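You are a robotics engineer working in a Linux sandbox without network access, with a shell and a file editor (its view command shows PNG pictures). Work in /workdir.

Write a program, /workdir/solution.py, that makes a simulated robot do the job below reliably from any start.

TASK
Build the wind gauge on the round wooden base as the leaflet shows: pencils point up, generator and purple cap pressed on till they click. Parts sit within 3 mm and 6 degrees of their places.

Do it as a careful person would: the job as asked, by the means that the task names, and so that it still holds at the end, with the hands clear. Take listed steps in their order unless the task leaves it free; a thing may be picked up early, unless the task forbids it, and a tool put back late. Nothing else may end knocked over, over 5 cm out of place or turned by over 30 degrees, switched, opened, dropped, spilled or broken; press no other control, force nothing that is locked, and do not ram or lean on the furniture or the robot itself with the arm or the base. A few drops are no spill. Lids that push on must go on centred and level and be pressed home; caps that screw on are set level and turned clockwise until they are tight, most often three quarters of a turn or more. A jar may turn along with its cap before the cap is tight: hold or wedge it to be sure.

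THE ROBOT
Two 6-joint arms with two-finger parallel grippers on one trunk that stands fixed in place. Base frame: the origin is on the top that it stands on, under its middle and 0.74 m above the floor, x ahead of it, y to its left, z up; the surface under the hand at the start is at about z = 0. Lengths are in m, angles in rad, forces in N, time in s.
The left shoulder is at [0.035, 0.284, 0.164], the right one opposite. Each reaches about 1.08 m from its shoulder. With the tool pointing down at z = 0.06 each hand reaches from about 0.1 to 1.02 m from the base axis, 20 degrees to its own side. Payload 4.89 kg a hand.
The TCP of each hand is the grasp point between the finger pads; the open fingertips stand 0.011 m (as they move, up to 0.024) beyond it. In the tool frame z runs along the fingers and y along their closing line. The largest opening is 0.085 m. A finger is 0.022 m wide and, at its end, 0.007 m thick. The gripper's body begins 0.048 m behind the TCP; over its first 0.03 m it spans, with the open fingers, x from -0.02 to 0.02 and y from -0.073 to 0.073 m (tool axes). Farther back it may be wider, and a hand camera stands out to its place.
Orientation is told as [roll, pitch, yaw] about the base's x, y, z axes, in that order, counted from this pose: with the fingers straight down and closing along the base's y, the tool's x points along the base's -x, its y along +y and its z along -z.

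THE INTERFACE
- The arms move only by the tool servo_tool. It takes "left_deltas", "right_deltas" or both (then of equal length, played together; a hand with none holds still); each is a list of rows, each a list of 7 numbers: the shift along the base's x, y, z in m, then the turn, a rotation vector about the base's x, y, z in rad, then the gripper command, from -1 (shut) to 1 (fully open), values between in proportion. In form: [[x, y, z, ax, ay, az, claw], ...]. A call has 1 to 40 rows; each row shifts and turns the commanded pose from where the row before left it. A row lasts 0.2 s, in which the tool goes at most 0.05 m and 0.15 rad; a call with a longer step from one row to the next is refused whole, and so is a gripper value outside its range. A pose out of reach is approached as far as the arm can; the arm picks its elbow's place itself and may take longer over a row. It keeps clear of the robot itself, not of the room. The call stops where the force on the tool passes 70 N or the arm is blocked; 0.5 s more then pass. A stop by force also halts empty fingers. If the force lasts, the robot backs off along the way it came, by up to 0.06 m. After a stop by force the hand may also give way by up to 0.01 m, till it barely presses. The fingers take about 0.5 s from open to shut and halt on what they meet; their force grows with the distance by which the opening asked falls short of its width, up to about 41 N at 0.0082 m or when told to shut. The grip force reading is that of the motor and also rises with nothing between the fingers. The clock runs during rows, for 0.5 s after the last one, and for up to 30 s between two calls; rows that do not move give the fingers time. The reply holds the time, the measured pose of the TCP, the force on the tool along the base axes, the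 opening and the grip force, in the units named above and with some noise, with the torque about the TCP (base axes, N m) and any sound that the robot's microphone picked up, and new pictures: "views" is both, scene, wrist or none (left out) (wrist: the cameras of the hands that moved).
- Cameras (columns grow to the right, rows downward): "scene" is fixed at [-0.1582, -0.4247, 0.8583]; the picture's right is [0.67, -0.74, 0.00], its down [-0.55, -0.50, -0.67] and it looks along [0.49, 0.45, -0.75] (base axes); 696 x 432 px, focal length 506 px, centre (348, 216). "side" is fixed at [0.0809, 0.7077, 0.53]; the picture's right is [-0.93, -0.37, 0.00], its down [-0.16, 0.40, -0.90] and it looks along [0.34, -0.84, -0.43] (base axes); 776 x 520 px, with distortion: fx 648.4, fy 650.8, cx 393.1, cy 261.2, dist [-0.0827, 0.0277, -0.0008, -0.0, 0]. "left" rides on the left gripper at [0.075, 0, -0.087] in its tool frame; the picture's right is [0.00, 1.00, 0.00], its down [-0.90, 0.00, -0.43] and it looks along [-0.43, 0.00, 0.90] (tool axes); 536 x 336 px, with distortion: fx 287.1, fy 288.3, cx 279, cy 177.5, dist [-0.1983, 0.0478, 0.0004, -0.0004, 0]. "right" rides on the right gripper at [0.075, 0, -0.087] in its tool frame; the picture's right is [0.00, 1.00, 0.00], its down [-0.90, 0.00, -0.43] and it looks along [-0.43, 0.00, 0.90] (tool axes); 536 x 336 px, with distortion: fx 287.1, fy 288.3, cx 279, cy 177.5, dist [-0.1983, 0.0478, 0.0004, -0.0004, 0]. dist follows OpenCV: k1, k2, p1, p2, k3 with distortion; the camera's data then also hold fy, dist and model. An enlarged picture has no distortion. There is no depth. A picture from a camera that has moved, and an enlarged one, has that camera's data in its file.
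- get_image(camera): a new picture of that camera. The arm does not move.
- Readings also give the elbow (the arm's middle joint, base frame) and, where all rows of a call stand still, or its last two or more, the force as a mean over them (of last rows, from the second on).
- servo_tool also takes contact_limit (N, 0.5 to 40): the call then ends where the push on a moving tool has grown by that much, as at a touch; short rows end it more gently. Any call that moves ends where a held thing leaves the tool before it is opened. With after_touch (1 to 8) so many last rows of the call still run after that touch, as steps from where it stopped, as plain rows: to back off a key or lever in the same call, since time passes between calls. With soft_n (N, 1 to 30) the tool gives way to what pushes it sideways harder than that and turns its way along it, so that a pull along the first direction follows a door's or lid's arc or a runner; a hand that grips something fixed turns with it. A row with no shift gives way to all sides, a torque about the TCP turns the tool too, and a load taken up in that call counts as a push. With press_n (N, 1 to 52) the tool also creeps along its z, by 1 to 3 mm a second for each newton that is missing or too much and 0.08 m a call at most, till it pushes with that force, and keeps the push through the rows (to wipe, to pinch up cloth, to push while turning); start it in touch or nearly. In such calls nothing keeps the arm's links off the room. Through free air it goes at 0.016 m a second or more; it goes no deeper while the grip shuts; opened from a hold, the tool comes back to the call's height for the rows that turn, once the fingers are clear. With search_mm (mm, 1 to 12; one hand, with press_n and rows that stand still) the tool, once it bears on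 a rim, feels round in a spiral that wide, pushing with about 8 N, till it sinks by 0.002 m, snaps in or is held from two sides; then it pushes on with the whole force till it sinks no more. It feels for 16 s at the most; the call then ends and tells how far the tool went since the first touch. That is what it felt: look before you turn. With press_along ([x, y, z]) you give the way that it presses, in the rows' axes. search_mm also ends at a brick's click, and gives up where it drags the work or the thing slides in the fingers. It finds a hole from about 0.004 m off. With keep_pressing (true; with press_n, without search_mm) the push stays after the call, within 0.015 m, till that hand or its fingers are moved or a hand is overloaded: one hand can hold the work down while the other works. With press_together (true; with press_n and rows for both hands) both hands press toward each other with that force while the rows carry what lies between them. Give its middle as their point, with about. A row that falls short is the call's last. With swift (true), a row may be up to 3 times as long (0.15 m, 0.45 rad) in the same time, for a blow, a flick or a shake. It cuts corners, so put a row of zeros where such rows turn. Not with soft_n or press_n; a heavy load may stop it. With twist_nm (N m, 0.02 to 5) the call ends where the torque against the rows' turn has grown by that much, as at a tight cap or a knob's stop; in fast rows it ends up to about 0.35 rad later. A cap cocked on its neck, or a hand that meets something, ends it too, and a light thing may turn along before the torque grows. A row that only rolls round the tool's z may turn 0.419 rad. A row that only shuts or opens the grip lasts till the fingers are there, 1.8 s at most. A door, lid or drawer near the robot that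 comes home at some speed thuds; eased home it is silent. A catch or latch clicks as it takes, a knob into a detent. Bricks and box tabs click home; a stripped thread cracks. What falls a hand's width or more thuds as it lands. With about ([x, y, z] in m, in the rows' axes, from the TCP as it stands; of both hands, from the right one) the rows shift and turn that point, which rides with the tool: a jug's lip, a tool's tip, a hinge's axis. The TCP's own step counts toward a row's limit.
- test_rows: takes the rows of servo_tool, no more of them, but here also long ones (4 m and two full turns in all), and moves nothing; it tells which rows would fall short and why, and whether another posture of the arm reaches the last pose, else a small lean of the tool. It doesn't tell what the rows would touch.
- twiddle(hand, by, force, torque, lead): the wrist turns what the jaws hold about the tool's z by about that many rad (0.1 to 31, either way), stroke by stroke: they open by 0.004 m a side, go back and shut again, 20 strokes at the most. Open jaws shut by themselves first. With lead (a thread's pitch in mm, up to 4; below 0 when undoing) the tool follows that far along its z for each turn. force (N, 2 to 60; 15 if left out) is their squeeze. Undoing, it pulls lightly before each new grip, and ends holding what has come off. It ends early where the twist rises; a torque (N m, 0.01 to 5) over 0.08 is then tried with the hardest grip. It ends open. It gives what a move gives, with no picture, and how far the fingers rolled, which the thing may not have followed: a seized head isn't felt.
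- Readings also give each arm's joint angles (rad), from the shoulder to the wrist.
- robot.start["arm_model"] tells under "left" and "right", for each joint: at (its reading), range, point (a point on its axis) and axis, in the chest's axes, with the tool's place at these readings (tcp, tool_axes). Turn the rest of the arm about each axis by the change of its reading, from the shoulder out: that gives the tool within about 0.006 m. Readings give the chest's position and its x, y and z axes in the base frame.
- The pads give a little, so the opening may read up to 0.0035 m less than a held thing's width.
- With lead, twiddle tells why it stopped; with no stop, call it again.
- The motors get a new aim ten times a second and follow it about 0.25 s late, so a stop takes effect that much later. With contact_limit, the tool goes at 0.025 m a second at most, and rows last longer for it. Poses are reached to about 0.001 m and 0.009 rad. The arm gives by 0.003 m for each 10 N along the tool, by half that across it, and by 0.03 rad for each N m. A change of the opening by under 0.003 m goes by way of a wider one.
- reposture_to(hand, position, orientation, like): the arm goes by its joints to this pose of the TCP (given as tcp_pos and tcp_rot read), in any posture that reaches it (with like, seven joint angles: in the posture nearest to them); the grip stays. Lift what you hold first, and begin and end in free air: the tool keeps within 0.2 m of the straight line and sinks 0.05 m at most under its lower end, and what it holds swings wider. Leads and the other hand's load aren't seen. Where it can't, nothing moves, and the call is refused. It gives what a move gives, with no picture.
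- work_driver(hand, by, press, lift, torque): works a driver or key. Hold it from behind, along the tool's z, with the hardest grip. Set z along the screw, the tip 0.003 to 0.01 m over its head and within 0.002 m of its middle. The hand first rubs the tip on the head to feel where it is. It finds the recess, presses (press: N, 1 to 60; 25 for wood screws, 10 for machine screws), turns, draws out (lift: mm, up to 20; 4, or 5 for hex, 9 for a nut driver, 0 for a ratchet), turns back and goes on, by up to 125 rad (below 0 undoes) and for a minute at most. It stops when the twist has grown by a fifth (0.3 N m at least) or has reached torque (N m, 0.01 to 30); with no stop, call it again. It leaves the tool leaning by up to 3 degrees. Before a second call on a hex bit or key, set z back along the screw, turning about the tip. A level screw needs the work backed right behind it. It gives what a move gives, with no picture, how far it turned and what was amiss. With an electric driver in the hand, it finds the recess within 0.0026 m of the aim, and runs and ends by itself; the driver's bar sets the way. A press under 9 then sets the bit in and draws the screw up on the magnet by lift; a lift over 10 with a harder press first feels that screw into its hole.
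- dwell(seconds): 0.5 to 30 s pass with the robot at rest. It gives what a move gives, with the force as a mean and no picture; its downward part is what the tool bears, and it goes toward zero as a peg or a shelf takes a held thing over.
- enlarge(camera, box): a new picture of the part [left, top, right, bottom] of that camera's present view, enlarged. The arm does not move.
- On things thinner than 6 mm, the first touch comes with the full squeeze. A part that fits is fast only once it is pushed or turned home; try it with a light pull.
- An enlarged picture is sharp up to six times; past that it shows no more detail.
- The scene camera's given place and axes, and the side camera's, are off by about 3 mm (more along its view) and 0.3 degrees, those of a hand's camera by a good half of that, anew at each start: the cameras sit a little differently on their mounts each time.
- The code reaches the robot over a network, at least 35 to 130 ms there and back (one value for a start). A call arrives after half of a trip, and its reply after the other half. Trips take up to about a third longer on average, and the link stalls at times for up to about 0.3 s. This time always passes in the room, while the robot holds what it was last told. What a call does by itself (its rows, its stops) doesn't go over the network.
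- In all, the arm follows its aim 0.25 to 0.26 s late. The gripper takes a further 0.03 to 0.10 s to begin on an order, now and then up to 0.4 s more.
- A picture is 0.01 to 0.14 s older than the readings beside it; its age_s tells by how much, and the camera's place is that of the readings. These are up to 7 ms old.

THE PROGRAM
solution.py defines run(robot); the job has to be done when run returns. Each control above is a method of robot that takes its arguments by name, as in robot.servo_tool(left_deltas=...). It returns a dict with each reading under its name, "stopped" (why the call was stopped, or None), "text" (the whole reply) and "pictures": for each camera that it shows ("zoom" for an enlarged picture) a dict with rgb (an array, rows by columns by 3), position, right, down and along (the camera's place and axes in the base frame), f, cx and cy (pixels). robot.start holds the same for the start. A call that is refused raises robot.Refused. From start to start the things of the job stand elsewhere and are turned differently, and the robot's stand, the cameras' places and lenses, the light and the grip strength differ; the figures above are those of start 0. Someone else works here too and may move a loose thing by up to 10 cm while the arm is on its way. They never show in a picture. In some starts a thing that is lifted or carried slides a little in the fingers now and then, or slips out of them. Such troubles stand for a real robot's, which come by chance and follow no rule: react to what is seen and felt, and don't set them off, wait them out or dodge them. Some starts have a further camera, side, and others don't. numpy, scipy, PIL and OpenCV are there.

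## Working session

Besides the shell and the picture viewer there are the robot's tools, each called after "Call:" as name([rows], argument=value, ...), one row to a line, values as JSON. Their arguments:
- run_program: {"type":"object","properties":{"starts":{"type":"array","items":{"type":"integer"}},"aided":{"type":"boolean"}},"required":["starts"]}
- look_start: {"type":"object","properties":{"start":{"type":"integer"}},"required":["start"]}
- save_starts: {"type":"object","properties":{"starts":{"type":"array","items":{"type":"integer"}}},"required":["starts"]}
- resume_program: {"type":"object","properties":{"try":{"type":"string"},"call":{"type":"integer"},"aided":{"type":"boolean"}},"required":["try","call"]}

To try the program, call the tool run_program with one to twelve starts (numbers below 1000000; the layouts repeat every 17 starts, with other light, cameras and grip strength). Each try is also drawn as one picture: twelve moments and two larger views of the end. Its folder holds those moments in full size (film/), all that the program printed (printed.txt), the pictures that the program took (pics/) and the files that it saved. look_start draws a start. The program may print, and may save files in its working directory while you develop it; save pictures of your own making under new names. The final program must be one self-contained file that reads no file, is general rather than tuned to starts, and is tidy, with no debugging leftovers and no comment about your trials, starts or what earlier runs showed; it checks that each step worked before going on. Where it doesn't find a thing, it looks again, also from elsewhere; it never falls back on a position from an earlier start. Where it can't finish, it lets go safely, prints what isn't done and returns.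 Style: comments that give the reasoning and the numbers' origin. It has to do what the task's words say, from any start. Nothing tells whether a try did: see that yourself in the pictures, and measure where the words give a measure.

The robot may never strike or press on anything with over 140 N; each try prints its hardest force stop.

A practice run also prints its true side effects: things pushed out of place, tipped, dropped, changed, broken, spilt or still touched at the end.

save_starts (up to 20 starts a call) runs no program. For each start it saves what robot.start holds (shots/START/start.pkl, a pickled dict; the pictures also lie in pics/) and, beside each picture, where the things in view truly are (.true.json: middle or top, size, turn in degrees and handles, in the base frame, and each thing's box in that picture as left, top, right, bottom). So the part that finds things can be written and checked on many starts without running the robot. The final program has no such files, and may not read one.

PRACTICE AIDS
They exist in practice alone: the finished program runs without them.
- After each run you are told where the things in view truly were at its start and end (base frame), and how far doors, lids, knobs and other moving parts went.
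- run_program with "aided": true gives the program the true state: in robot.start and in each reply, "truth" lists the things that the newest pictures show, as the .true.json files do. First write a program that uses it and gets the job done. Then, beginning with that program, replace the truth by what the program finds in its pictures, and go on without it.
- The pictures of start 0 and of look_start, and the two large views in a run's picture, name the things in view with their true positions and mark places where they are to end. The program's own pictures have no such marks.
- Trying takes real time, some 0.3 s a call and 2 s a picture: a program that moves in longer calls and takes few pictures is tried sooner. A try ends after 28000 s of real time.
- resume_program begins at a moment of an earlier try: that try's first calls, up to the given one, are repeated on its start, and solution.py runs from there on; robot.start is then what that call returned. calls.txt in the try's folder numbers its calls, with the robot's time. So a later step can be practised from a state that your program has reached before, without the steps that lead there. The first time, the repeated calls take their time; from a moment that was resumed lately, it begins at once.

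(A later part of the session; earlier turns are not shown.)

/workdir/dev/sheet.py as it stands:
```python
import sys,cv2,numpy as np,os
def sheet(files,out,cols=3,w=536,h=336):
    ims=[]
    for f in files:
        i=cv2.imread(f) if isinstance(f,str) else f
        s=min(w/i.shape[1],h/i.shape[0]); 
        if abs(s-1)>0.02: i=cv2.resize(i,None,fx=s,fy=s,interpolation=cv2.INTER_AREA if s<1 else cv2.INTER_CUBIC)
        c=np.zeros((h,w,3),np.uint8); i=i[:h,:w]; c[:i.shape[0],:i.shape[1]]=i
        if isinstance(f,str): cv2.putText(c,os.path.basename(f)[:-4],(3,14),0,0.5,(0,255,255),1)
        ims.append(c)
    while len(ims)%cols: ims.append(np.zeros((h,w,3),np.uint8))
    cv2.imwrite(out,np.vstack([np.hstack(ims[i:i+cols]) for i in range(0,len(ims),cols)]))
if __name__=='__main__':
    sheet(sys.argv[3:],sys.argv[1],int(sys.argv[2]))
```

```bash
cd /workdir && cat src/60_eyes.py src/70_work.py
```

```text
# --------------------------------------------------------------------------------------------
# Looking

def ways_at(*tilts):
    return [slanted(tilt, bearing) for tilt in tilts for bearing in range(0, 360 if tilt else 1, 30)]


class Eyes:
    """Takes the hand cameras to where they see best, and measures things in their pictures."""

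    def __init__(self, rig):
        self.rig, self.world = rig, rig.world
        self.recent = []  # the wide pictures of the present search
        self.blanks = []  # spots that caught the eye, but where no part was found

    def face(self, spot, ways, distances, dislike, hands=HANDS, still=None):
        """Bring a camera to see a spot from one of the ways, and return its hand.

        dislike(way, camera pose) is a cost. The hand named as still stays where it is.
        """
        rig, options = self.rig, []
        choices = list(itertools.product(ways, distances, np.arange(8) * 45 * DEG))
        obstacles = rig.obstacles()
        for hand in hands:
            tools = np.array([rig.aim(hand, spot, *choice) for choice in choices])
            postures = rig.arms[hand].joints(tools)
            gaps = rig.clearance(hand, postures, obstacles, rig.posture(still) if still else None)
            for index in np.flatnonzero(gaps > rig.MARGIN):
                posture, camera = postures[index], tools[index] @ rig.mounts[hand]
                effort = length((posture - rig.posture(hand)) * (1, 1, 1, 0.5, 0.5, 0.25))
                options.append((0.5 * effort + rig.strain(posture) + dislike(choices[index][0], camera),
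                                hand, posture, [(camera[:3, 3], spot)]))
        for _, hand, posture, sights in sorted(options, key=lambda option: option[0])[:30]:
            blocked = rig.sight_gap(hand, [posture], sights, Arm.INNER)[0] < 0
            aside = rig.posture(still) if still else rig.aside(other(hand), [posture], sights)
            with suppress(Setback):
                if aside is not None and not blocked and rig.travel({other(hand): aside, hand: posture}, still):
                    rig.rest()
                    return hand
        raise Setback("no camera can get a view of that spot")

    def close_up(self, things, seen_from=(), zone=None, hands=HANDS, still=None):
        """A picture of things (or of what of them is in a zone), from another way than the given views'."""
        points = np.concatenate([thing.points() for thing in things])
        normals = np.concatenate([thing.normals() for thing in things])
        if zone is not None:
            inside = length(points - zone[0]) < zone[1]
            points, normals = points[inside], normals[inside]
        spot, radius = (points.min(0) + points.max(0)) / 2, length(np.ptp(points, axis=0)) / 2
        some = slice(None, None, len(points) // 120 + 1)
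        blockers = self.world.near(spot, 0.1)
        fixed = [self.rig.outline(still)] if still else []

        @lru_cache(None)
        def dislike_way(*way):
            shown = in_sight((points + 0.5 * MM * normals)[some], spot + 0.2 * np.array(way), fixed, blockers)
            area = np.mean(shown * np.maximum(normals[some] @ way, 0))
            alike = [(unit(view.eye - spot) @ way) ** 2 for view in seen_from]
            return -3 * np.log(area + 0.01) + 4 * max(alike, default=0)

        def dislike(way, camera):
            return dislike_way(*way) + 6 * length(camera[:3, 3] - spot)

        hand = self.face(spot, ways_at(0, 30, 50, 68), (0.17, 0.22, 0.3), dislike, hands, still)
        return self.rig.snap(hand, points_round(spot, 0.8 * radius + 0.008))

    def refit(self, thing, views, reach=3 * MM, firmness=LOOSE):
        """Correct a thing's pose by the views. Returns how well each of them bears it out."""
        blockers = self.world.near(thing.middle, 0.12, [thing])
        pose = fit(thing.shape, thing.pose, views, reach, firmness, blockers)
        thing.pose = thing.kind.aligned(pose, thing.pose)
        return [each.mean() if len(each) > 10 else np.nan for each in support(thing.shape, pose, views, blockers)]

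    # The base

    def start_pictures(self):
        """The start's pictures; and then, if more are wanted, those of the hands as they turn."""
        yield self.rig.robot.start["pictures"].values()
        for angle, hand in itertools.product((50, -100, 50), HANDS):
            self.rig.glide(hand, self.rig.pose(hand) @ turn(Z, angle * DEG), 0.025)
            yield self.rig.robot.get_image(camera=hand)["pictures"].values()

    def find_base(self):
        """Find the tower's base, and with it the room."""
        for pictures in self.start_pictures():
            for spot in base_sightings(pictures)[:3]:
                self.world.foot = spot
                with suppress(Setback):
                    view = self.rig.snap(self.face(spot, ways_at(0, 15), (0.38,), lambda *_: 0), points_round(spot, 0.09))
                    base = recognise(BASE, "wood", [view], spot, self.world)
                    # The leaflet shows the base with one socket ahead; only then do the stops fit it.
                    pose = BASE.aligned(base.pose, turn(Z, -90 * DEG))
                    base = Thing(BASE, shift(*pose[:2, 3], MAT_TOP) @ turn(Z, heading(pose[:3, 0])))
                    if likeness(base, view, ()) > 0.25 and self.calibrate(base) > 0.55:
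                        self.world.furnish(base)
                        return base
        raise Setback("the wooden base is nowhere to be seen")

    def calibrate(self, base):
        """Measure the base together with the errors of both cameras' mounts. Tells how well all agree."""
        spot, views = carry(base.pose, (0, 0, 0.025)), []
        self.world.foot = spot * (1, 1, 0)

        def alike(_, camera):
            return 3 * max([(np.trace(camera[:3, :3].T @ view.camera[:3, :3]) + 1) / 4
                            for view in views if view.hand == hand], default=0)

        # Near and far views part a camera's shift from its tilt; slanted ones tell its depth.
        for hand in HANDS:
            for tilts, distances in ((0, 15), (0.38,)), ((45,), (0.25, 0.29)), ((0, 15), (0.2, 0.23)), ((45,), (0.25, 0.29)):
                self.face(spot, ways_at(*tilts), distances, alike, [hand])
                views.append(self.rig.snap(hand, points_round(spot, 0.055)))
        base.pose, self.rig.mount_errors = calibrate(base.shape, base.pose, views)
        return min(each.mean() for each in support(base.shape, base.pose, views))

    # The loose parts

    def identify(self, hand, spot, colours, likely=()):
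        """Enlarge a spot, and enter the part of one of the colours that shows there. Returns it, or None."""
        world, radius = self.world, max(length(KIT[colour][0].shape.half) for colour in colours)
        zoom = self.rig.snap(hand, points_round(spot, 1.2 * radius + 0.015))
        others = [view for view in self.recent if view.shows(points_round(spot, 0.02)).all()
                  and angle_between(view.eye - spot, zoom.eye - spot) > 12 * DEG]
        views = [zoom, *sorted(others, key=lambda view: length(view.eye - spot))[:2]]
        found = [recognise(KIT[colour][0], colour, views, spot, world, likely) for colour in colours]
        for part in sorted(found, key=lambda part: -part.evidence):
            twins = [twin for twin in world.loose(part.colour)
                     if length(twin.middle - part.middle) < 1.8 * part.shape.half.min()]
            if twins:  # it was known already, but its pose left some of it unexplained
                world.things.remove(twins[0])
                part = recognise(part.kind, part.colour, views, part.middle, world, [part.pose, twins[0].pose])
            # The mat's lines and rim can pass for a grey part, with evidence of up to about 70.
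            needed = 0 if part.colour not in GREYS else 40 if world.shortage(part.colour) > 0 else 75
            if twins or part.evidence > needed and likeness(part, zoom, world.near(spot, 0.1)) > 0.55:
                weakest = min(world.loose(part.colour), key=lambda each: each.evidence, default=part)
                if world.shortage(part.colour) <= 0 and weakest.evidence < needed:
                    world.things.remove(weakest)
                world.things.append(part)
                return part
        return None

    def review(self, hand, around=None, spare=None):
        """Bring what is known of the loose parts up to date with a wide picture, which is returned.

        This may be limited to the surroundings of a spot, and may spare a part.
        """
        world, view, tried = self.world, self.rig.snap(hand), []
        self.recent.append(view)

        def matters(spot):
            return in_field(view.camera, spot[None])[0] and (around is None or length(spot - around) < 0.13)

        def is_new(spot, colours):
            spots = tried + ([] if any(world.shortage(colour) > 0 for colour in colours) else self.blanks)
            return all(length(spot - each) > 0.012 for each in spots)

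        for part in world.loose():
            if part is not spare and matters(part.middle):
                if likeness(part, view, world.near(part.middle, 0.1, [part])) < 0.4:
                    world.things.remove(part)
                    self.identify(hand, part.middle, [part.colour], [part.pose])
        while news := [stray for stray in strays(view, world) if matters(stray[0]) and is_new(*stray)]:
            tried.append(news[0][0])
            if not self.identify(hand, *news[0]):
                self.blanks.append(tried[-1])
        return view

    def scan(self, spots, until=lambda: False):
        """Review the bench from above, place by place, until all the spots have shown or all is well."""
        self.recent = []
        while len(spots) and not until():
            crowd = length(spots[:, None] - spots) < 0.11
            aimed = crowd[np.argmax(crowd.sum(1) + 30 * length(spots - spots.mean(0)))]
            middle = spots[aimed].mean(0)

            def uncovered(_, camera):  # by chance, a second scan looks from elsewhere
                return self.rig.random.random() / 2 - in_field(camera, spots).sum() / 30

            with suppress(Setback):
                view = self.review(self.face(middle, ways_at(0, 25), (0.34,), uncovered))
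                spots = spots[~(view.shows(spots) & in_field(view.camera, spots))]
            away = length(spots - middle)
            spots = spots[away > max(0.04, away.min(initial=1))]

    def search(self, colours, around=None):
        """Look until no part of the colours is missing: round a spot first, then all over, twice."""
        def complete():
            return all(self.world.shortage(colour) <= 0 for colour in colours)

        spots = self.world.work_area()
        if around is not None:
            self.scan(spots[length((spots - around)[:, :2]) < 0.14], complete)
        for _ in range(2):
            self.scan(spots, complete)
        return complete()


def in_field(camera, spots):
    """Which spots a hand camera sees well: clear of the picture's rim and fingers, and not too flatly."""
    local = carry(inverse(camera), spots)
    x, y = local[:, :2].T / np.maximum(local[:, 2], 0.01)
    return (np.abs(x) < 0.8) & (y > -0.48) & (y < 0.12) & (unit(camera[:3, 3] - spots)[:, 2] > 0.7)


def points_round(spot, radius):
    return spot + radius * np.r_[np.eye(3), -np.eye(3)]


# --------------------------------------------------------------------------------------------
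# The work

@dataclass
class Step:
    """One part's place, given in the frame of the part that carries it."""
    title: str
    kind: Kind
    carrier: "Step"
    place: np.ndarray
    travel: float        # from where the part begins to go in, down to its seat
    force: float = 6.0   # that seats it
    colour: str = None
    part: Thing = None

    @property
    def seat(self):
        return self.carrier.part.pose @ self.place


def leaflet_steps(base):
    """The leaflet's steps in their order. The heights follow from the parts' sizes."""
    foot = Step("base", BASE, None, np.eye(4), 0, part=base)
    pencils = [Step(f"pencil {i + 1}", PENCIL, foot, shift(*post * MM, 12 * MM), 20 * MM)
               for i, post in enumerate(POSTS)]
    sleeves = [Step(f"sleeve {i + 1}", SLEEVE, pencil, shift(z=20 * MM), 68 * MM)
               for i, pencil in enumerate(pencils)]
    deck = Step("deck", DECK, foot, shift(z=72 * MM), 28 * MM)
    generator = Step("generator", GENERATOR, deck, shift(z=8 * MM), 12 * MM, force=30)
    hub = Step("hub", HUB, generator, shift(z=27.5 * MM), 35 * MM)
    scoops = [Step(f"scoop {i + 1}", SCOOP, hub, turn(Z, i * 90 * DEG) @ shift(8.3 * MM, 0, 10 * MM), 14 * MM,
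                   force=3, colour="white" if i else "red") for i in range(4)]
    disc = Step("disc", DISC, generator, shift(z=44.5 * MM), 18 * MM)
    cap = Step("cap", CAP, generator, shift(z=52.5 * MM), 10 * MM, force=30)
    return [*pencils, *sleeves, deck, generator, hub, *scoops, disc, cap]


SETTLED = stiffness(0.5 * MM, 0.5 * DEG)  # of a part of the tower since it was last measured


class Builder:
    def __init__(self, robot):
        self.world = World()
        self.rig = Rig(robot, self.world)
        self.eyes = Eyes(self.rig)
        self.steps = []

    def loose(self, step):
        """The parts that would do for a step."""
        used = [each.part for each in self.steps]
        return [thing for thing in self.world.things if thing.kind is step.kind and thing not in used
                and step.colour in (None, thing.colour)]

    # Picking up

    def inspect(self, part):
        views = [self.eyes.close_up([part])]
        views.append(self.eyes.close_up([part], views))
        if np.nanmin(self.eyes.refit(part, views, 6 * MM)) < 0.5:
            raise Setback(f"the {part.kind.name} is not where it was seen")
        return views

    def close_on(self, part, hold):
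        """Bring the open fingers round a part and shut them."""
        rig, hand = self.rig, hold.hand
        tool = part.kind.aligned(part.pose, hold.part) @ hold.in_part
        rig.order_fingers(hand, hold.opening)
        if rig.glide(hand, tool @ shift(z=-0.03), wait=2, contact_limit=5) or not rig.feel_to(hand, tool):
            rig.withdraw(hand, -tool[:3, 2])
            raise Setback(f"the fingers met something on the way to the {part.kind.name}")
        rig.trim(hand, tool, -tool[:3, 2], tool[:3, 3], 0.7 * MM)
        rig.set_fingers(hand, 0)
        if not -4 * MM < rig.opening(hand) - hold.grip.width < 2 * MM:
            rig.set_fingers(hand, hold.opening)
            rig.withdraw(hand, -tool[:3, 2])
            raise Setback(f"the fingers did not close on the {part.kind.name} as planned")
        # The pads centre what they grip.
        held = inverse(rig.pose(hand)) @ part.kind.aligned(part.pose, hold.part)
        rig.loads[hand] = part, shift(y=-(held @ hold.grip.pinch.pose)[1, 3]) @ held

    def pick(self, part, hold, views):
        rig, hand = self.rig, hold.hand
        rig.go(hand, hold.tool @ shift(z=-hold.standoff), [hold.tool])
        rig.rest()
        last_look = rig.snap(hand, part.corners(0.006))
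        if self.eyes.refit(part, [last_look, *views], 1.5 * MM)[0] < 0.45:
            raise Setback(f"the {part.kind.name} has been moved")
        self.close_on(part, hold)
        rig.withdraw(hand, Z, 0.03)

    def let_go(self, hand, opening):
        self.rig.loads[hand] = None
        self.rig.set_fingers(hand, opening)
        self.rig.withdraw(hand, -self.rig.pose(hand)[:3, 2], 0.03)
        self.rig.order_fingers(hand, self.rig.IDLE_OPENING)

    def measure_held(self, hand, views):
        """Find how the part sits in the fingers now."""
        part, tool = self.rig.loads[hand][0], self.rig.pose(hand)
        # It can slide and turn between the pads, but hardly against them.
        firmness = stiffness((3 * MM, 0.5 * MM, 3 * MM), (2 * DEG, 8 * DEG, 2 * DEG), tool[:3, :3])
        scores = self.eyes.refit(part, views, 6 * MM, firmness)
        self.rig.loads[hand] = part, inverse(tool) @ part.pose
        if not np.nanmin(scores) > 0.45:
            raise Setback(f"the {part.kind.name} does not show in the fingers")

    def hand_over(self, part, give, take):
        rig = self.rig
        postures = {give.hand: rig.arms[give.hand].joints(give.part @ inverse(rig.loads[give.hand][1]))[0],
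                    take.hand: rig.arms[take.hand].joints(take.tool @ shift(z=-take.standoff))[0]}
        if np.isnan(list(postures.values())).any() or not rig.travel(postures):
            raise Setback("the hands cannot meet")
        rig.rest()
        self.measure_held(give.hand, [rig.snap(hand, part.corners(0.004)) for hand in HANDS])
        self.close_on(part, take)
        self.let_go(give.hand, give.opening)

    # Putting in place

    def over_seat(self, step, hand, like, height):
        """The tool's pose with its part at a height over the seat."""
        return moved(step.kind.aligned(step.seat, like), height * step.seat[:3, 2]) @ inverse(self.rig.loads[hand][1])

    def bring(self, step, hold):
        """Carry the part to just over where it begins to go in."""
        rig, hand = self.rig, hold.hand
        poses = [self.over_seat(step, hand, hold.part, step.travel + more) for more in np.arange(1, 8) * 0.014]
        gaps = rig.clearance(hand, rig.arms[hand].joints(poses), rig.obstacles())
        rig.go(hand, poses[np.argmax(np.minimum(gaps, 3 * rig.LEAST))], [poses[0]])
        if not rig.feel_to(hand, poses[0], 0.005):
            raise Setback(f"the {step.kind.name} met something over its place")

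    def take_aim(self, step, hand):
        """Measure the held part and what carries it, both in the same pictures."""
        rig, (part, _) = self.rig, self.rig.loads[hand]
        carrier, mouth = step.carrier.part, carry(step.seat, (0, 0, step.travel))
        zone = (mouth + part.middle) / 2, length(mouth - part.middle) / 2 + max(part.radius, 0.02)
        rig.rest()
        views = [rig.snap(hand, np.r_[part.corners(0.004), points_round(mouth, 0.015)])]
        views.append(self.eyes.close_up([part, carrier], views, zone, [other(hand)], still=hand))
        self.measure_held(hand, views)
        self.eyes.refit(carrier, views, 1.5 * MM, SETTLED)

    def insert(self, step, hand):
        """Lower the part into its seat. Tells whether it went in."""
        rig, (part, _) = self.rig, self.rig.loads[hand]
        down = -step.seat[:3, 2]

        def over(height):
            return self.over_seat(step, hand, part.pose, height)

        def height():
            return (over(0)[:3, 3] - rig.pose(hand)[:3, 3]) @ down

        rig.feel_to(hand, over(step.travel + 4 * MM))
        rig.trim(hand, over(0), down, carry(step.seat, (0, 0, step.travel)), 0.25 * MM)
        if step.travel > 0.025:
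            rig.feel_to(hand, over(3 * MM), 0.003)
        rig.press(hand, down, min(step.force, 5))
        if height() > step.travel - 4 * MM:
            rig.glide(hand, over(step.travel + 0.014))
            return False
        if step.force > 6:
            rig.press(hand, down, step.force)
        return True

    def check(self, step, part):
        """Measure a part that has been put in place."""
        self.rig.rest()
        views = [self.rig.snap(hand, part.corners(0.012)) for hand in HANDS]
        self.eyes.refit(step.carrier.part, views, 2 * MM, SETTLED)
        scores = self.eyes.refit(part, views, 4 * MM, stiffness(3 * MM, 3 * DEG))
        part.pose = part.kind.aligned(part.pose, step.seat)
        miss = difference(step.seat, part.pose)
        print(step.title, np.round(np.r_[miss[:3] / MM, miss[3:] / DEG], 2), np.round(scores, 2))
        step.part = part

    def attempt(self, step):
        part = min(self.loose(step), key=lambda thing: length(thing.middle - step.seat[:3, 3]))
        views = self.inspect(part)
        _, holds = plan_grips(self.rig, part, step.seat)
        if holds is None:
            raise Setback(f"there is no grip on the {part.kind.name}")
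        self.pick(part, holds[0], views)
        if len(holds) > 2:
            self.hand_over(part, *holds[1:3])
        hold = holds[-1]
        self.bring(step, hold)
        for _ in range(3):
            self.take_aim(step, hold.hand)
            if self.insert(step, hold.hand):
                break
        else:
            raise Setback(f"the {part.kind.name} does not go in")
        self.let_go(hold.hand, hold.opening)
        self.check(step, part)
```

```bash
cd /workdir && cat dev/harness.py dev/t_survey2.py dev/t_aid.py dev/aid.py dev/ld.py dev/py; ls runs | tail -30; du -sh runs; df -h /workdir
```

```text
import pickle,time,sys,io,traceback,os
LOG=open('log.txt','w',buffering=1)
def log(*a): print(*a,file=LOG)
np.set_printoptions(precision=2,suppress=True,linewidth=200)
KINDS={k.name:k for k in [BASE,HOLDER,PEG,STAND,STOPS,*[v[0] for v in KIT.values()]]}
class Proxy:
    def __init__(s,robot,n0=0): s._r=robot; s.start=robot.start; s.Refused=robot.Refused; s.n=n0; s.pics=0; s.t=0; s.truth={}; s.seen={}
    def __getattr__(s,name):
        f=getattr(s._r,name)
        def call(**kw):
            t=time.time(); r=f(**kw); s.t+=time.time()-t
            s.n+=1
            if name=='enlarge': s.pics+=1; s.truth=r.get('truth'); s.seen.update({(t['name'],tuple(t['centre'])):t for t in s.truth or [] if 'centre' in t})
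            elif name=='servo_tool':
                h='left' if 'left_deltas' in kw else 'right'; rows=np.array(kw[h+'_deltas'])
                o={k:v for k,v in kw.items() if 'deltas' not in k and k!='press_along'}
                log(f"   #{s.n} t{r['time']} {h[0]} {len(rows)}r d{rows[:,:3].sum(0)*1000} c{rows[-1,6]:.2f} {o} -> {np.array(r[h+'_tcp_pos'])*1000} F{r.get(h+'_mean force',r[h+'_ft_force'])} op{r[h+'_opening']*1000:.1f}",r['stopped'] or '')
            if 'text' in r and name!='enlarge':
                extra=[l for l in r['text'].split('\n') if not l.startswith(('time','left_','right_','chest','left joints','right joints','truth'))]
                if extra: log('      TEXT',extra,[k for k in r if not k.startswith(('left','right','chest')) and k not in('time','text','pictures','stopped','truth')])
            return r
        return call
class Pk(pickle.Pickler):
    def persistent_id(s,o):
        if isinstance(o,Kind): return ('k',o.name)
        if isinstance(o,Shape): return ('s',[k.name for k in KINDS.values() if k.shape is o][0])
        if isinstance(o,Proxy): return ('r',0)
        if isinstance(o,type) and o.__name__ in globals() and globals()[o.__name__] is o and o.__module__==Kind.__module__: return ('c',o.__name__)
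def save(obj,path):
    with open(path,'wb') as f: Pk(f).dump(obj)
def load(path,robot=None):
    class U(pickle.Unpickler):
        def persistent_load(s,p): return {'k':lambda:KINDS[p[1]],'s':lambda:KINDS[p[1]].shape,'r':lambda:robot,'c':lambda:globals()[p[1]]}[p[0]]()
    return U(open(path,'rb')).load()
View.__getstate__=lambda s:{k:(np.uint8(v) if k=='rgb' else v) for k,v in s.__dict__.items() if k in('rgb','hand','arms','told','camera','focal','centre')}
View.__setstate__=lambda s,d:s.__dict__.update({**d,'rgb':np.float32(d['rgb'])})
def d6(a,b): d=difference(a,b); return np.r_[d[:3]/MM,d[3:]/DEG]
def overlay(view,shape,pose,blockers):
    pts,tg=view.edges_of(shape,pose,blockers); img=cv2.resize(np.uint8(view.rgb),None,fx=2,fy=2,interpolation=cv2.INTER_CUBIC)
    if len(pts):
        for p,q in zip(view.project(carry(pose,pts))[0],support(shape,pose,[view],blockers)[0]):
            cv2.circle(img,tuple(np.int32(((p+0.5)*2-0.5)*16)),14,(255,0,255) if q<0.4 else (0,255,0),-1,cv2.LINE_AA,4)
    return img
CUR={}
def wrap(cls,name,after=None,before=None):
    f=getattr(cls,name)
    def g(s,*a,**k):
        if before: before(s,*a,**k)
        else: log(' >',name)
        r=f(s,*a,**k)
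        if after: after(r,s,*a,**k)
        return r
    setattr(cls,name,g)
def _refit(r,s,thing,views,*a,**k):
    n=CUR['robot'].n; CUR['k']=CUR.get('k',0)+1; tag=f"fit{n:03d}_{CUR['k']}_{thing.kind.name}"
    log(f"   {tag} moved{d6(CUR['p'],thing.pose)} at{thing.pose[:3,3]*1000} tilt{np.degrees(angle_between(thing.pose[:3,2],Z)):.1f} sc{np.array(r)}")
    bl=s.world.near(thing.middle,0.12,[thing])
    cv2.imwrite(tag+'.jpg',np.hstack([cv2.resize(overlay(v,thing.shape,thing.pose,bl),(804,498),interpolation=cv2.INTER_AREA) for v in views])[...,::-1])
    save((thing.kind,CUR['p'],thing.pose,views,a,k,bl),tag+'.pkl')
wrap(Eyes,'refit',_refit,lambda s,t,*a,**k:CUR.update(p=t.pose))
for _n in ('inspect','pick','close_on','let_go','hand_over','bring','take_aim','insert','check'):
    if hasattr(Builder,_n): wrap(Builder,_n)
def desc(h):
    T=h.tool; return f"{h.hand} w{h.grip.width/MM:.0f} lean{np.degrees(angle_between(T[:3,2],-Z)):.0f} az{np.degrees(heading(T[:3,0])):.0f} tip{carry(h.in_part,[0,0,tip_reach(h.grip.width)])/MM} gap{h.gap/MM:.0f} so{h.standoff} c{h.cost:.1f}+{h.grip.cost(h.depth):.1f}"
_plan=plan_grips
def plan_grips(*a,**k):
    t=time.time(); c,holds=_plan(*a,**k); log(f' plan {c:.1f} {time.time()-t:.1f}s')
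    for h in holds or []: log('    ',desc(h))
    return c,holds

TK={'half pencil':PENCIL,'spacer sleeve':SLEEVE,'tower deck':DECK,'rotor hub':HUB,'wind scoop':SCOOP,'locking disc':DISC,'small generator':GENERATOR,'spindle cap':CAP}
def terr(th,truth):
    c=[np.array(t['centre']) for t in truth if TK.get(t['name']) is th.kind]
    return min([length(carry(p,th.shape.middle)-x) for p in th.pose@th.kind.symmetries for x in c],default=1)*1000
_rec=recognise
def recognise(kind,colour,views,spot,world,likely=()):
    t=time.time(); th=_rec(kind,colour,views,spot,world,likely); ev=th.evidence; bl=world.near(spot,0.1)
    CUR['k']=CUR.get('k',0)+1; tag=f"rec{CUR['robot'].n:03d}_{CUR['k']}_{colour}"
    log(f"   {tag} at{th.middle*1000} tilt{np.degrees(angle_between(th.pose[:3,2],Z)):.0f} ev{ev:.0f} like{np.array([likeness(th,v,bl) for v in views])} err{terr(th,CUR['robot'].seen.values()):.1f} t{time.time()-t:.1f}")
    cv2.imwrite(tag+'.jpg',np.hstack([cv2.resize(overlay(v,th.shape,th.pose,bl),(536,332),interpolation=cv2.INTER_AREA) for v in views])[...,::-1])
    save((kind,colour,views,spot,world,likely),tag+'.pkl')
    return th

def run(robot):
    t0=time.time(); p=Proxy(robot); CUR['robot']=p; b=Builder(p); w=b.world
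    try:
        base=b.eyes.find_base(); log('base',base.pose[:3,3]*1000,'call',p.n,'real',round(time.time()-t0))
        b.eyes.scan(w.work_area()); log('scan done; short',{c:w.shortage(c) for c in KIT if w.shortage(c)},'call',p.n,'pics',p.pics,'real',round(time.time()-t0))
        b.eyes.search(KIT); w.unseen=[]; b.steps=leaflet_steps(base); b.eyes.recent=[]
        save((b,p.start),f'ck_{p.n}.pkl')
    except Exception: traceback.print_exc(file=sys.stdout)
    print({c:w.shortage(c) for c in KIT if w.shortage(c)},[(t.colour,round(terr(t,p.seen.values()))) for t in w.loose() if terr(t,p.seen.values())>3],'calls',p.n,'pics',p.pics,'real',round(time.time()-t0),round(p.t))

RESUME='/workdir/runs/013_start0/ck_142.pkl'
STOP=15
def run(robot):
    t0=time.time()
    if RESUME:
        p=Proxy(robot,int(RESUME.split('_')[-1][:-4])); b,p.start=load(RESUME,p); b.rig.reading={**b.rig.reading,**robot.start}; CUR['robot']=p
    else:
        p=Proxy(robot); CUR['robot']=p; b=Builder(p); w=world_from_truth(robot.start['truth']); b.world.__dict__.update(w.__dict__)
        log('cal',np.array(b.eyes.calibrate(w.base)),w.base.pose[:3,3]*1000,[d6(np.eye(4),e) for e in b.rig.mount_errors.values()])
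        b.steps=leaflet_steps(w.base)
    try:
        for step in b.steps[:STOP]:
            if step.part: continue
            save((b,p.start),f'ck_{p.n}.pkl'); log('=====',step.title,'call',p.n,'pics',p.pics,'real',round(time.time()-t0),'in calls',round(p.t))
            b.attempt(step)
        save((b,p.start),f'ck_{p.n}.pkl')
    except Exception: traceback.print_exc(file=sys.stdout); traceback.print_exc(file=LOG)
    log('end call',p.n,'pics',p.pics,'real',round(time.time()-t0),'in calls',round(p.t))

def world_from_truth(truth):
    w=World()
    b=[t for t in truth if t['name']=='tower base']
    if b: w.foot=np.array([*b[0]['centre'][:2],0])
    else:
        p=min([t['centre'] for t in truth if t['name']=='half pencil']); w.foot=np.array([p[0]+0.065,p[1]-0.115,0])
    o=shift(*w.foot[:2],MAT_TOP)
    w.leaflet=(shift(*w.foot)@shift(0.165,0,0)@turn(Y,30*DEG)@shift(0.05,0,0.15),np.array([0.05,0.31,0.16]))
    w.base=Thing(BASE,o@turn(Z,-90*DEG)); w.things=[w.base,Thing(STOPS,w.base.pose)]
    for x in(-.065,-.01,.045): w.things+=[Thing(HOLDER,o@shift(x,.115)),Thing(PEG,o@shift(x,.17))]
    for y in(-.112,-.17,-.228,-.286): w.things+=[Thing(STAND,o@shift(-.008,y))]
    K={'half pencil':PENCIL,'spacer sleeve':SLEEVE,'tower deck':DECK,'rotor hub':HUB,'wind scoop':SCOOP,'locking disc':DISC,'small generator':GENERATOR,'spindle cap':CAP}
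    red=True
    for t in truth:
        if t['name'] in K:
            k=K[t['name']]; P=shift(*t['centre'])@turn(Z,t['yaw']*DEG)
            if k is SCOOP: P=P@turn(Y,-10*DEG)@turn(X,90*DEG)
            w.things.append(Thing(k,P@shift(*-k.shape.middle),'red' if k is SCOOP and red else None))
            if k is SCOOP: red=False
    return w
import sys,pickle,time,glob
sys.path.insert(0,'/workdir/dev')
import os
_cwd=os.getcwd(); os.chdir('/tmp')
exec(compile(open('/workdir/dev/lib.py').read()+open('/workdir/dev/harness.py').read().split("CUR={}")[0],'/workdir/dev/lib.py','exec'))
os.chdir(_cwd)
from sheet import sheet
def ov(view,things,scale=2,crop=None,blockers=()):
    img=cv2.resize(np.uint8(view.rgb),None,fx=scale,fy=scale,interpolation=cv2.INTER_CUBIC); allp=[]
    for shape,pose in things:
        pts,tg=view.edges_of(shape,pose,blockers)
        if not len(pts): continue
        px=view.project(carry(pose,pts))[0]; allp.append(px)
        for p,q in zip(px,support(shape,pose,[view],blockers)[0]):
            cv2.circle(img,tuple(np.int32(((p+0.5)*scale-0.5)*16)),14,(255,0,255) if q<0.4 else (0,255,0),-1,cv2.LINE_AA,4)
    if crop and allp:
        allp=np.concatenate(allp); lo=np.maximum((allp.min(0)-crop)*scale,0).astype(int); hi=((allp.max(0)+crop)*scale).astype(int)
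        img=img[lo[1]:hi[1],lo[0]:hi[0]]
    return img
def show(imgs,out='/tmp/o.png',cols=3,w=640,h=400): sheet([np.ascontiguousarray(np.uint8(i)[...,::-1]) for i in imgs],out,cols,w,h)
def survey(n): return load(f'/workdir/dev/survey{n}.pkl')
SURVEYS=[1,2,4,5,6,7,8,10,11,12,14,15,16]
#!/bin/bash
cd /workdir; PYTHONPATH=/workdir/dev:$PYTHONPATH OMP_NUM_THREADS=1 OPENBLAS_NUM_THREADS=1 exec python "$@"
014_start0
015_start1
015_start11
015_start14
016_start1
016_start10
016_start11
016_start12
016_start15
016_start16
016_start2
016_start4
016_start5
016_start6
016_start7
016_start8
017_start0
017_start9
018_start1
018_start10
018_start11
018_start13
018_start15
018_start16
018_start2
018_start3
018_start4
018_start5
018_start6
018_start8
1.9G	runs
Filesystem      Size  Used Avail Use% Mounted on
/dev/vda        252G  3.8G   78G   5% /
```

View /workdir/start0/pics/000_side.png

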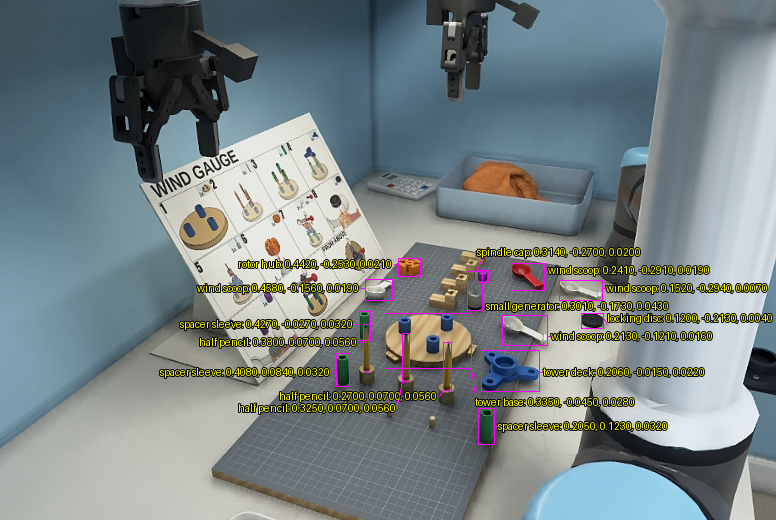

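```bash
cd /workdir && cat runs/014_start0/printed.txt | head -40; grep -n "=====" runs/014_start0/log.txt; tail -60 runs/014_start0/log.txt | cut -c1-220; ls runs/018_start1 | grep -v rec; ls runs/018_start1/ck*
```

```text
sleeve 1 [ 0.14  0.47 -0.08  0.14 -0.07 -0.  ] [0.89 0.9 ]
sleeve 2 [ 0.14  0.2  -0.    0.06 -0.44  0.  ] [0.92 0.94]
sleeve 3 [-0.66  0.11 -0.24  0.27  0.65  0.  ] [0.83 0.89]
deck [ 0.22  0.39 -0.17  0.21  0.26 -0.73] [0.81 0.88]
generator [ 0.02  0.19 -0.31 -0.68 -1.22 -0.  ] [0.65 0.66]
hub [ 0.43  0.01  0.33  0.16  0.64 -0.19] [0.81 0.84]
scoop 1 [-0.07 -0.13  0.42  3.24 -0.76  0.05] [0.84 0.81]
Traceback (most recent call last):
  File "solution.py", line 1879, in run
    b.attempt(step)
    ~~~~~~~~~^^^^^^
  File "solution.py", line 1754, in attempt
    views = self.inspect(part)
  File "solution.py", line 1844, in g
    r=f(s,*a,**k)
  File "solution.py", line 1634, in inspect
    raise Setback(f"the {part.kind.name} is not where it was seen")
<run_path>.Setback: the scoop is not where it was seen
1:===== sleeve 1 call 142 pics 0 real 0 in calls 0
37:===== sleeve 2 call 173 pics 7 real 69 in calls 64
77:===== sleeve 3 call 208 pics 14 real 140 in calls 131
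114:===== deck call 240 pics 21 real 204 in calls 193
150:===== generator call 271 pics 28 real 267 in calls 250
193:===== hub call 308 pics 35 real 348 in calls 327
229:===== scoop 1 call 339 pics 42 real 418 in calls 393
281:===== scoop 2 call 383 pics 51 real 533 in calls 502
     right w4 lean15 az-91 tip[23.49  0.    2.34] gap4 so0.04 c0.4+0.3
 > pick
   #347 t705.2 l 24r d[ 11.06 -12.2  -24.93] c0.04 {} -> [ 275.1 -306.3   82.4] F[-0.41, -0.3, -0.35] op44.4 
   fit349_38_scoop moved[-0.02 -0.08  0.01 -0.22  0.23 -0.09] at[ 213.76 -268.18   17.61] tilt89.8 sc[0.76 0.77 0.8 ]
 > close_on
   #350 t708.1 l 5r d[-4.04  1.69 -9.77] c-0.01 {'soft_n': 30, 'contact_limit': 5} -> [ 271.3 -305.1   72.9] F[-0.9, -0.2, -0.4] op42.5 
   #351 t710.5 l 9r d[-10.69   2.35 -28.33] c-0.01 {'soft_n': 30, 'contact_limit': 5} -> [ 261.1 -301.9   44. ] F[-0.4, 0.1, 0.3] op42.5 
   #352 t711.5 l 2r d[-0.64 -0.82  0.18] c-0.01 {'press_n': 1} -> [ 260.7 -303.    45.5] F[-0.4, -0.1, -0.2] op42.5 
   #353 t713.0 l 3r d[0. 0. 0.] c-1.00 {} -> [ 260.9 -303.    45.5] F[0.09, 0.15, -0.17] op31.6 
   #354 t715.0 l 7r d[ 0.  0. 60.] c-1.00 {'soft_n': 30} -> [ 260.3 -302.7  105.8] F[0.0, -0.6, -0.1] op31.6 
 > hand_over
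   #355 t721.6 l 29r d[157.55 514.64  30.3 ] c-1.00 {} -> [417.8 209.9 136.7] F[-0.51, 0.18, 0.27] op31.6 
   #356 t729.2 r 35r d[ 222.93  438.48 -298.91] c0.04 {} -> [307.7 186.1 193.8] F[-0.09, 0.33, 0.11] op43.8 
   fit359_39_scoop moved[ 0.37  0.11 -0.97 -0.07 -1.41  0.78] at[379.64 240.68  93.83] tilt56.8 sc[0.67 0.87]
 > close_on
   #360 t734.9 r 11r d[ 45.14  20.39 -49.63] c-0.72 {'soft_n': 30, 'contact_limit': 5} -> [353.  205.8 144.4] F[-0.7, 1.2, -0.6] op11.5 
   #361 t737.3 r 9r d[ 19.88  10.46 -20.3 ] c-0.72 {'soft_n': 30, 'contact_limit': 5} -> [372.4 216.5 124.5] F[-0.2, -1.4, 0.9] op11.5 
   #362 t738.7 r 3r d[0. 0. 0.] c-1.00 {} -> [372.4 216.4 124.4] F[-0.05, -0.81, -0.18] op4.0 
 > let_go
   #363 t740.0 l 3r d[0. 0. 0.] c-0.01 {} -> [418.1 209.8 136.8] F[0.16, 0.08, 0.06] op42.0 
   #364 t742.0 l 7r d[38.49 18.82 42.01] c-0.01 {'soft_n': 30} -> [456.9 228.4 179.1] F[0.4, -0.1, 0.2] op42.0 
 > bring
   #365 t747.4 r 23r d[ -36.75 -300.22  101.16] c-1.00 {} -> [336.3 -84.2 226. ] F[-0.33, -0.04, 0.08] op4.0 
   #366 t750.0 r 10r d[ -0.54   0.51 -42.34] c-1.00 {'soft_n': 30, 'contact_limit': 5} -> [335.7 -83.2 184.6] F[-0.8, -0.7, 0.0] op4.0 
 > take_aim
   #369 t757.4 l 27r d[-132.12 -238.04   23.77] c0.04 {} -> [322.5  -9.6 201.8] F[-0.01, -0.1, 0.03] op43.9 
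   fit371_40_scoop moved[ 0.67 -0.09 -0.63 -1.48 -1.37 -0.72] at[337.02 -53.56 157.73] tilt1.9 sc[0.89 0.88]
   fit371_41_hub moved[-0.37  0.5   0.26 -0.04  0.05  0.04] at[336.14 -45.24 119.57] tilt0.0 sc[0.86 0.79]
 > insert
   #372 t760.3 r 4r d[  0.09  -0.56 -10.78] c-1.00 {'soft_n': 30, 'contact_limit': 5} -> [334.8 -83.9 173.5] F[-0.2, 0.7, 0.4] op4.0 
   #373 t761.2 r 2r d[ 0.99  0.14 -0.21] c-1.00 {'press_n': 1} -> [336.3 -83.7 172.7] F[0.0, -0.6, 0.2] op4.0 
   #374 t762.2 r 2r d[-0.51 -0.06 -0.06] c-1.00 {'press_n': 1} -> [336.1 -84.  171.4] F[-0.1, -0.8, -0.2] op4.0 
   #375 t764.0 r 6r d[0. 0. 0.] c-1.00 {'press_n': 3} -> [335.7 -83.2 165.9] F[0.14, 0.18, -0.13] op4.0 
   #376 t765.7 r 6r d[0. 0. 0.] c-1.00 {'press_n': 3} -> [335.9 -83.3 159.3] F[0.32, 0.21, -0.09] op4.0 
   #377 t767.5 r 6r d[0. 0. 0.] c-1.00 {'press_n': 3} -> [335.8 -83.5 155. ] F[-0.09, -0.36, 1.14] op4.0 
   #378 t769.3 r 6r d[0. 0. 0.] c-1.00 {'press_n': 3} -> [335.9 -83.6 154.9] F[-0.23, -0.38, 2.89] op4.0 
 > let_go
   #379 t770.6 r 3r d[0. 0. 0.] c-0.72 {} -> [335.7 -83.6 153.8] F[-0.19, 0.05, 0.58] op12.0 
   #380 t772.4 r 6r d[  0.7  -12.78  43.14] c-0.72 {'soft_n': 30} -> [336.3 -96.3 197. ] F[0.3, 0.7, 0.2] op12.0 
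 > check
   fit383_42_hub moved[-0.56  0.86  0.46  1.79 -0.06 -1.16] at[335.59 -44.37 120.02] tilt1.8 sc[0.77 0.79]
   fit383_43_scoop moved[-0.77  0.09  1.32  4.64 -0.62 -1.51] at[335.23 -53.11 130.18] tilt5.1 sc[0.84 0.81]
===== scoop 2 call 383 pics 51 real 533 in calls 502
 > inspect
   #384 t778.4 r 16r d[-87.66 -25.16 -99.01] c0.04 {} -> [ 247.7 -122.8   96.8] F[-0.03, -0.04, -0.05] op44.3 
   #387 t782.8 r 10r d[  19.87 -102.85  144.95] c0.04 {} -> [ 268.7 -224.   242. ] F[0.12, -0.26, -0.04] op44.3 
   #388 t788.6 l 26r d[-111.91  -91.74  -97.2 ] c0.04 {} -> [ 211.9 -100.8  105.8] F[0.29, -0.13, -0.46] op43.9 
   fit390_44_scoop moved[-0.99  0.85 -3.7   0.39 -0.54  1.07] at[ 176.52 -122.63   11.11] tilt90.3 sc[0.52 0.34]
Traceback (most recent call last):
  File "solution.py", line 1879, in run
    b.attempt(step)
    ~~~~~~~~~^^^^^^
  File "solution.py", line 1754, in attempt
    views = self.inspect(part)
  File "solution.py", line 1844, in g
    r=f(s,*a,**k)
  File "solution.py", line 1634, in inspect
    raise Setback(f"the {part.kind.name} is not where it was seen")
<run_path>.Setback: the scoop is not where it was seen
end call 390 pics 53 real 548 in calls 516
calls.txt
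ck_172.pkl
film
film.png
log.txt
pics
printed.txt
solution.py
runs/018_start1/ck_172.pkl
```

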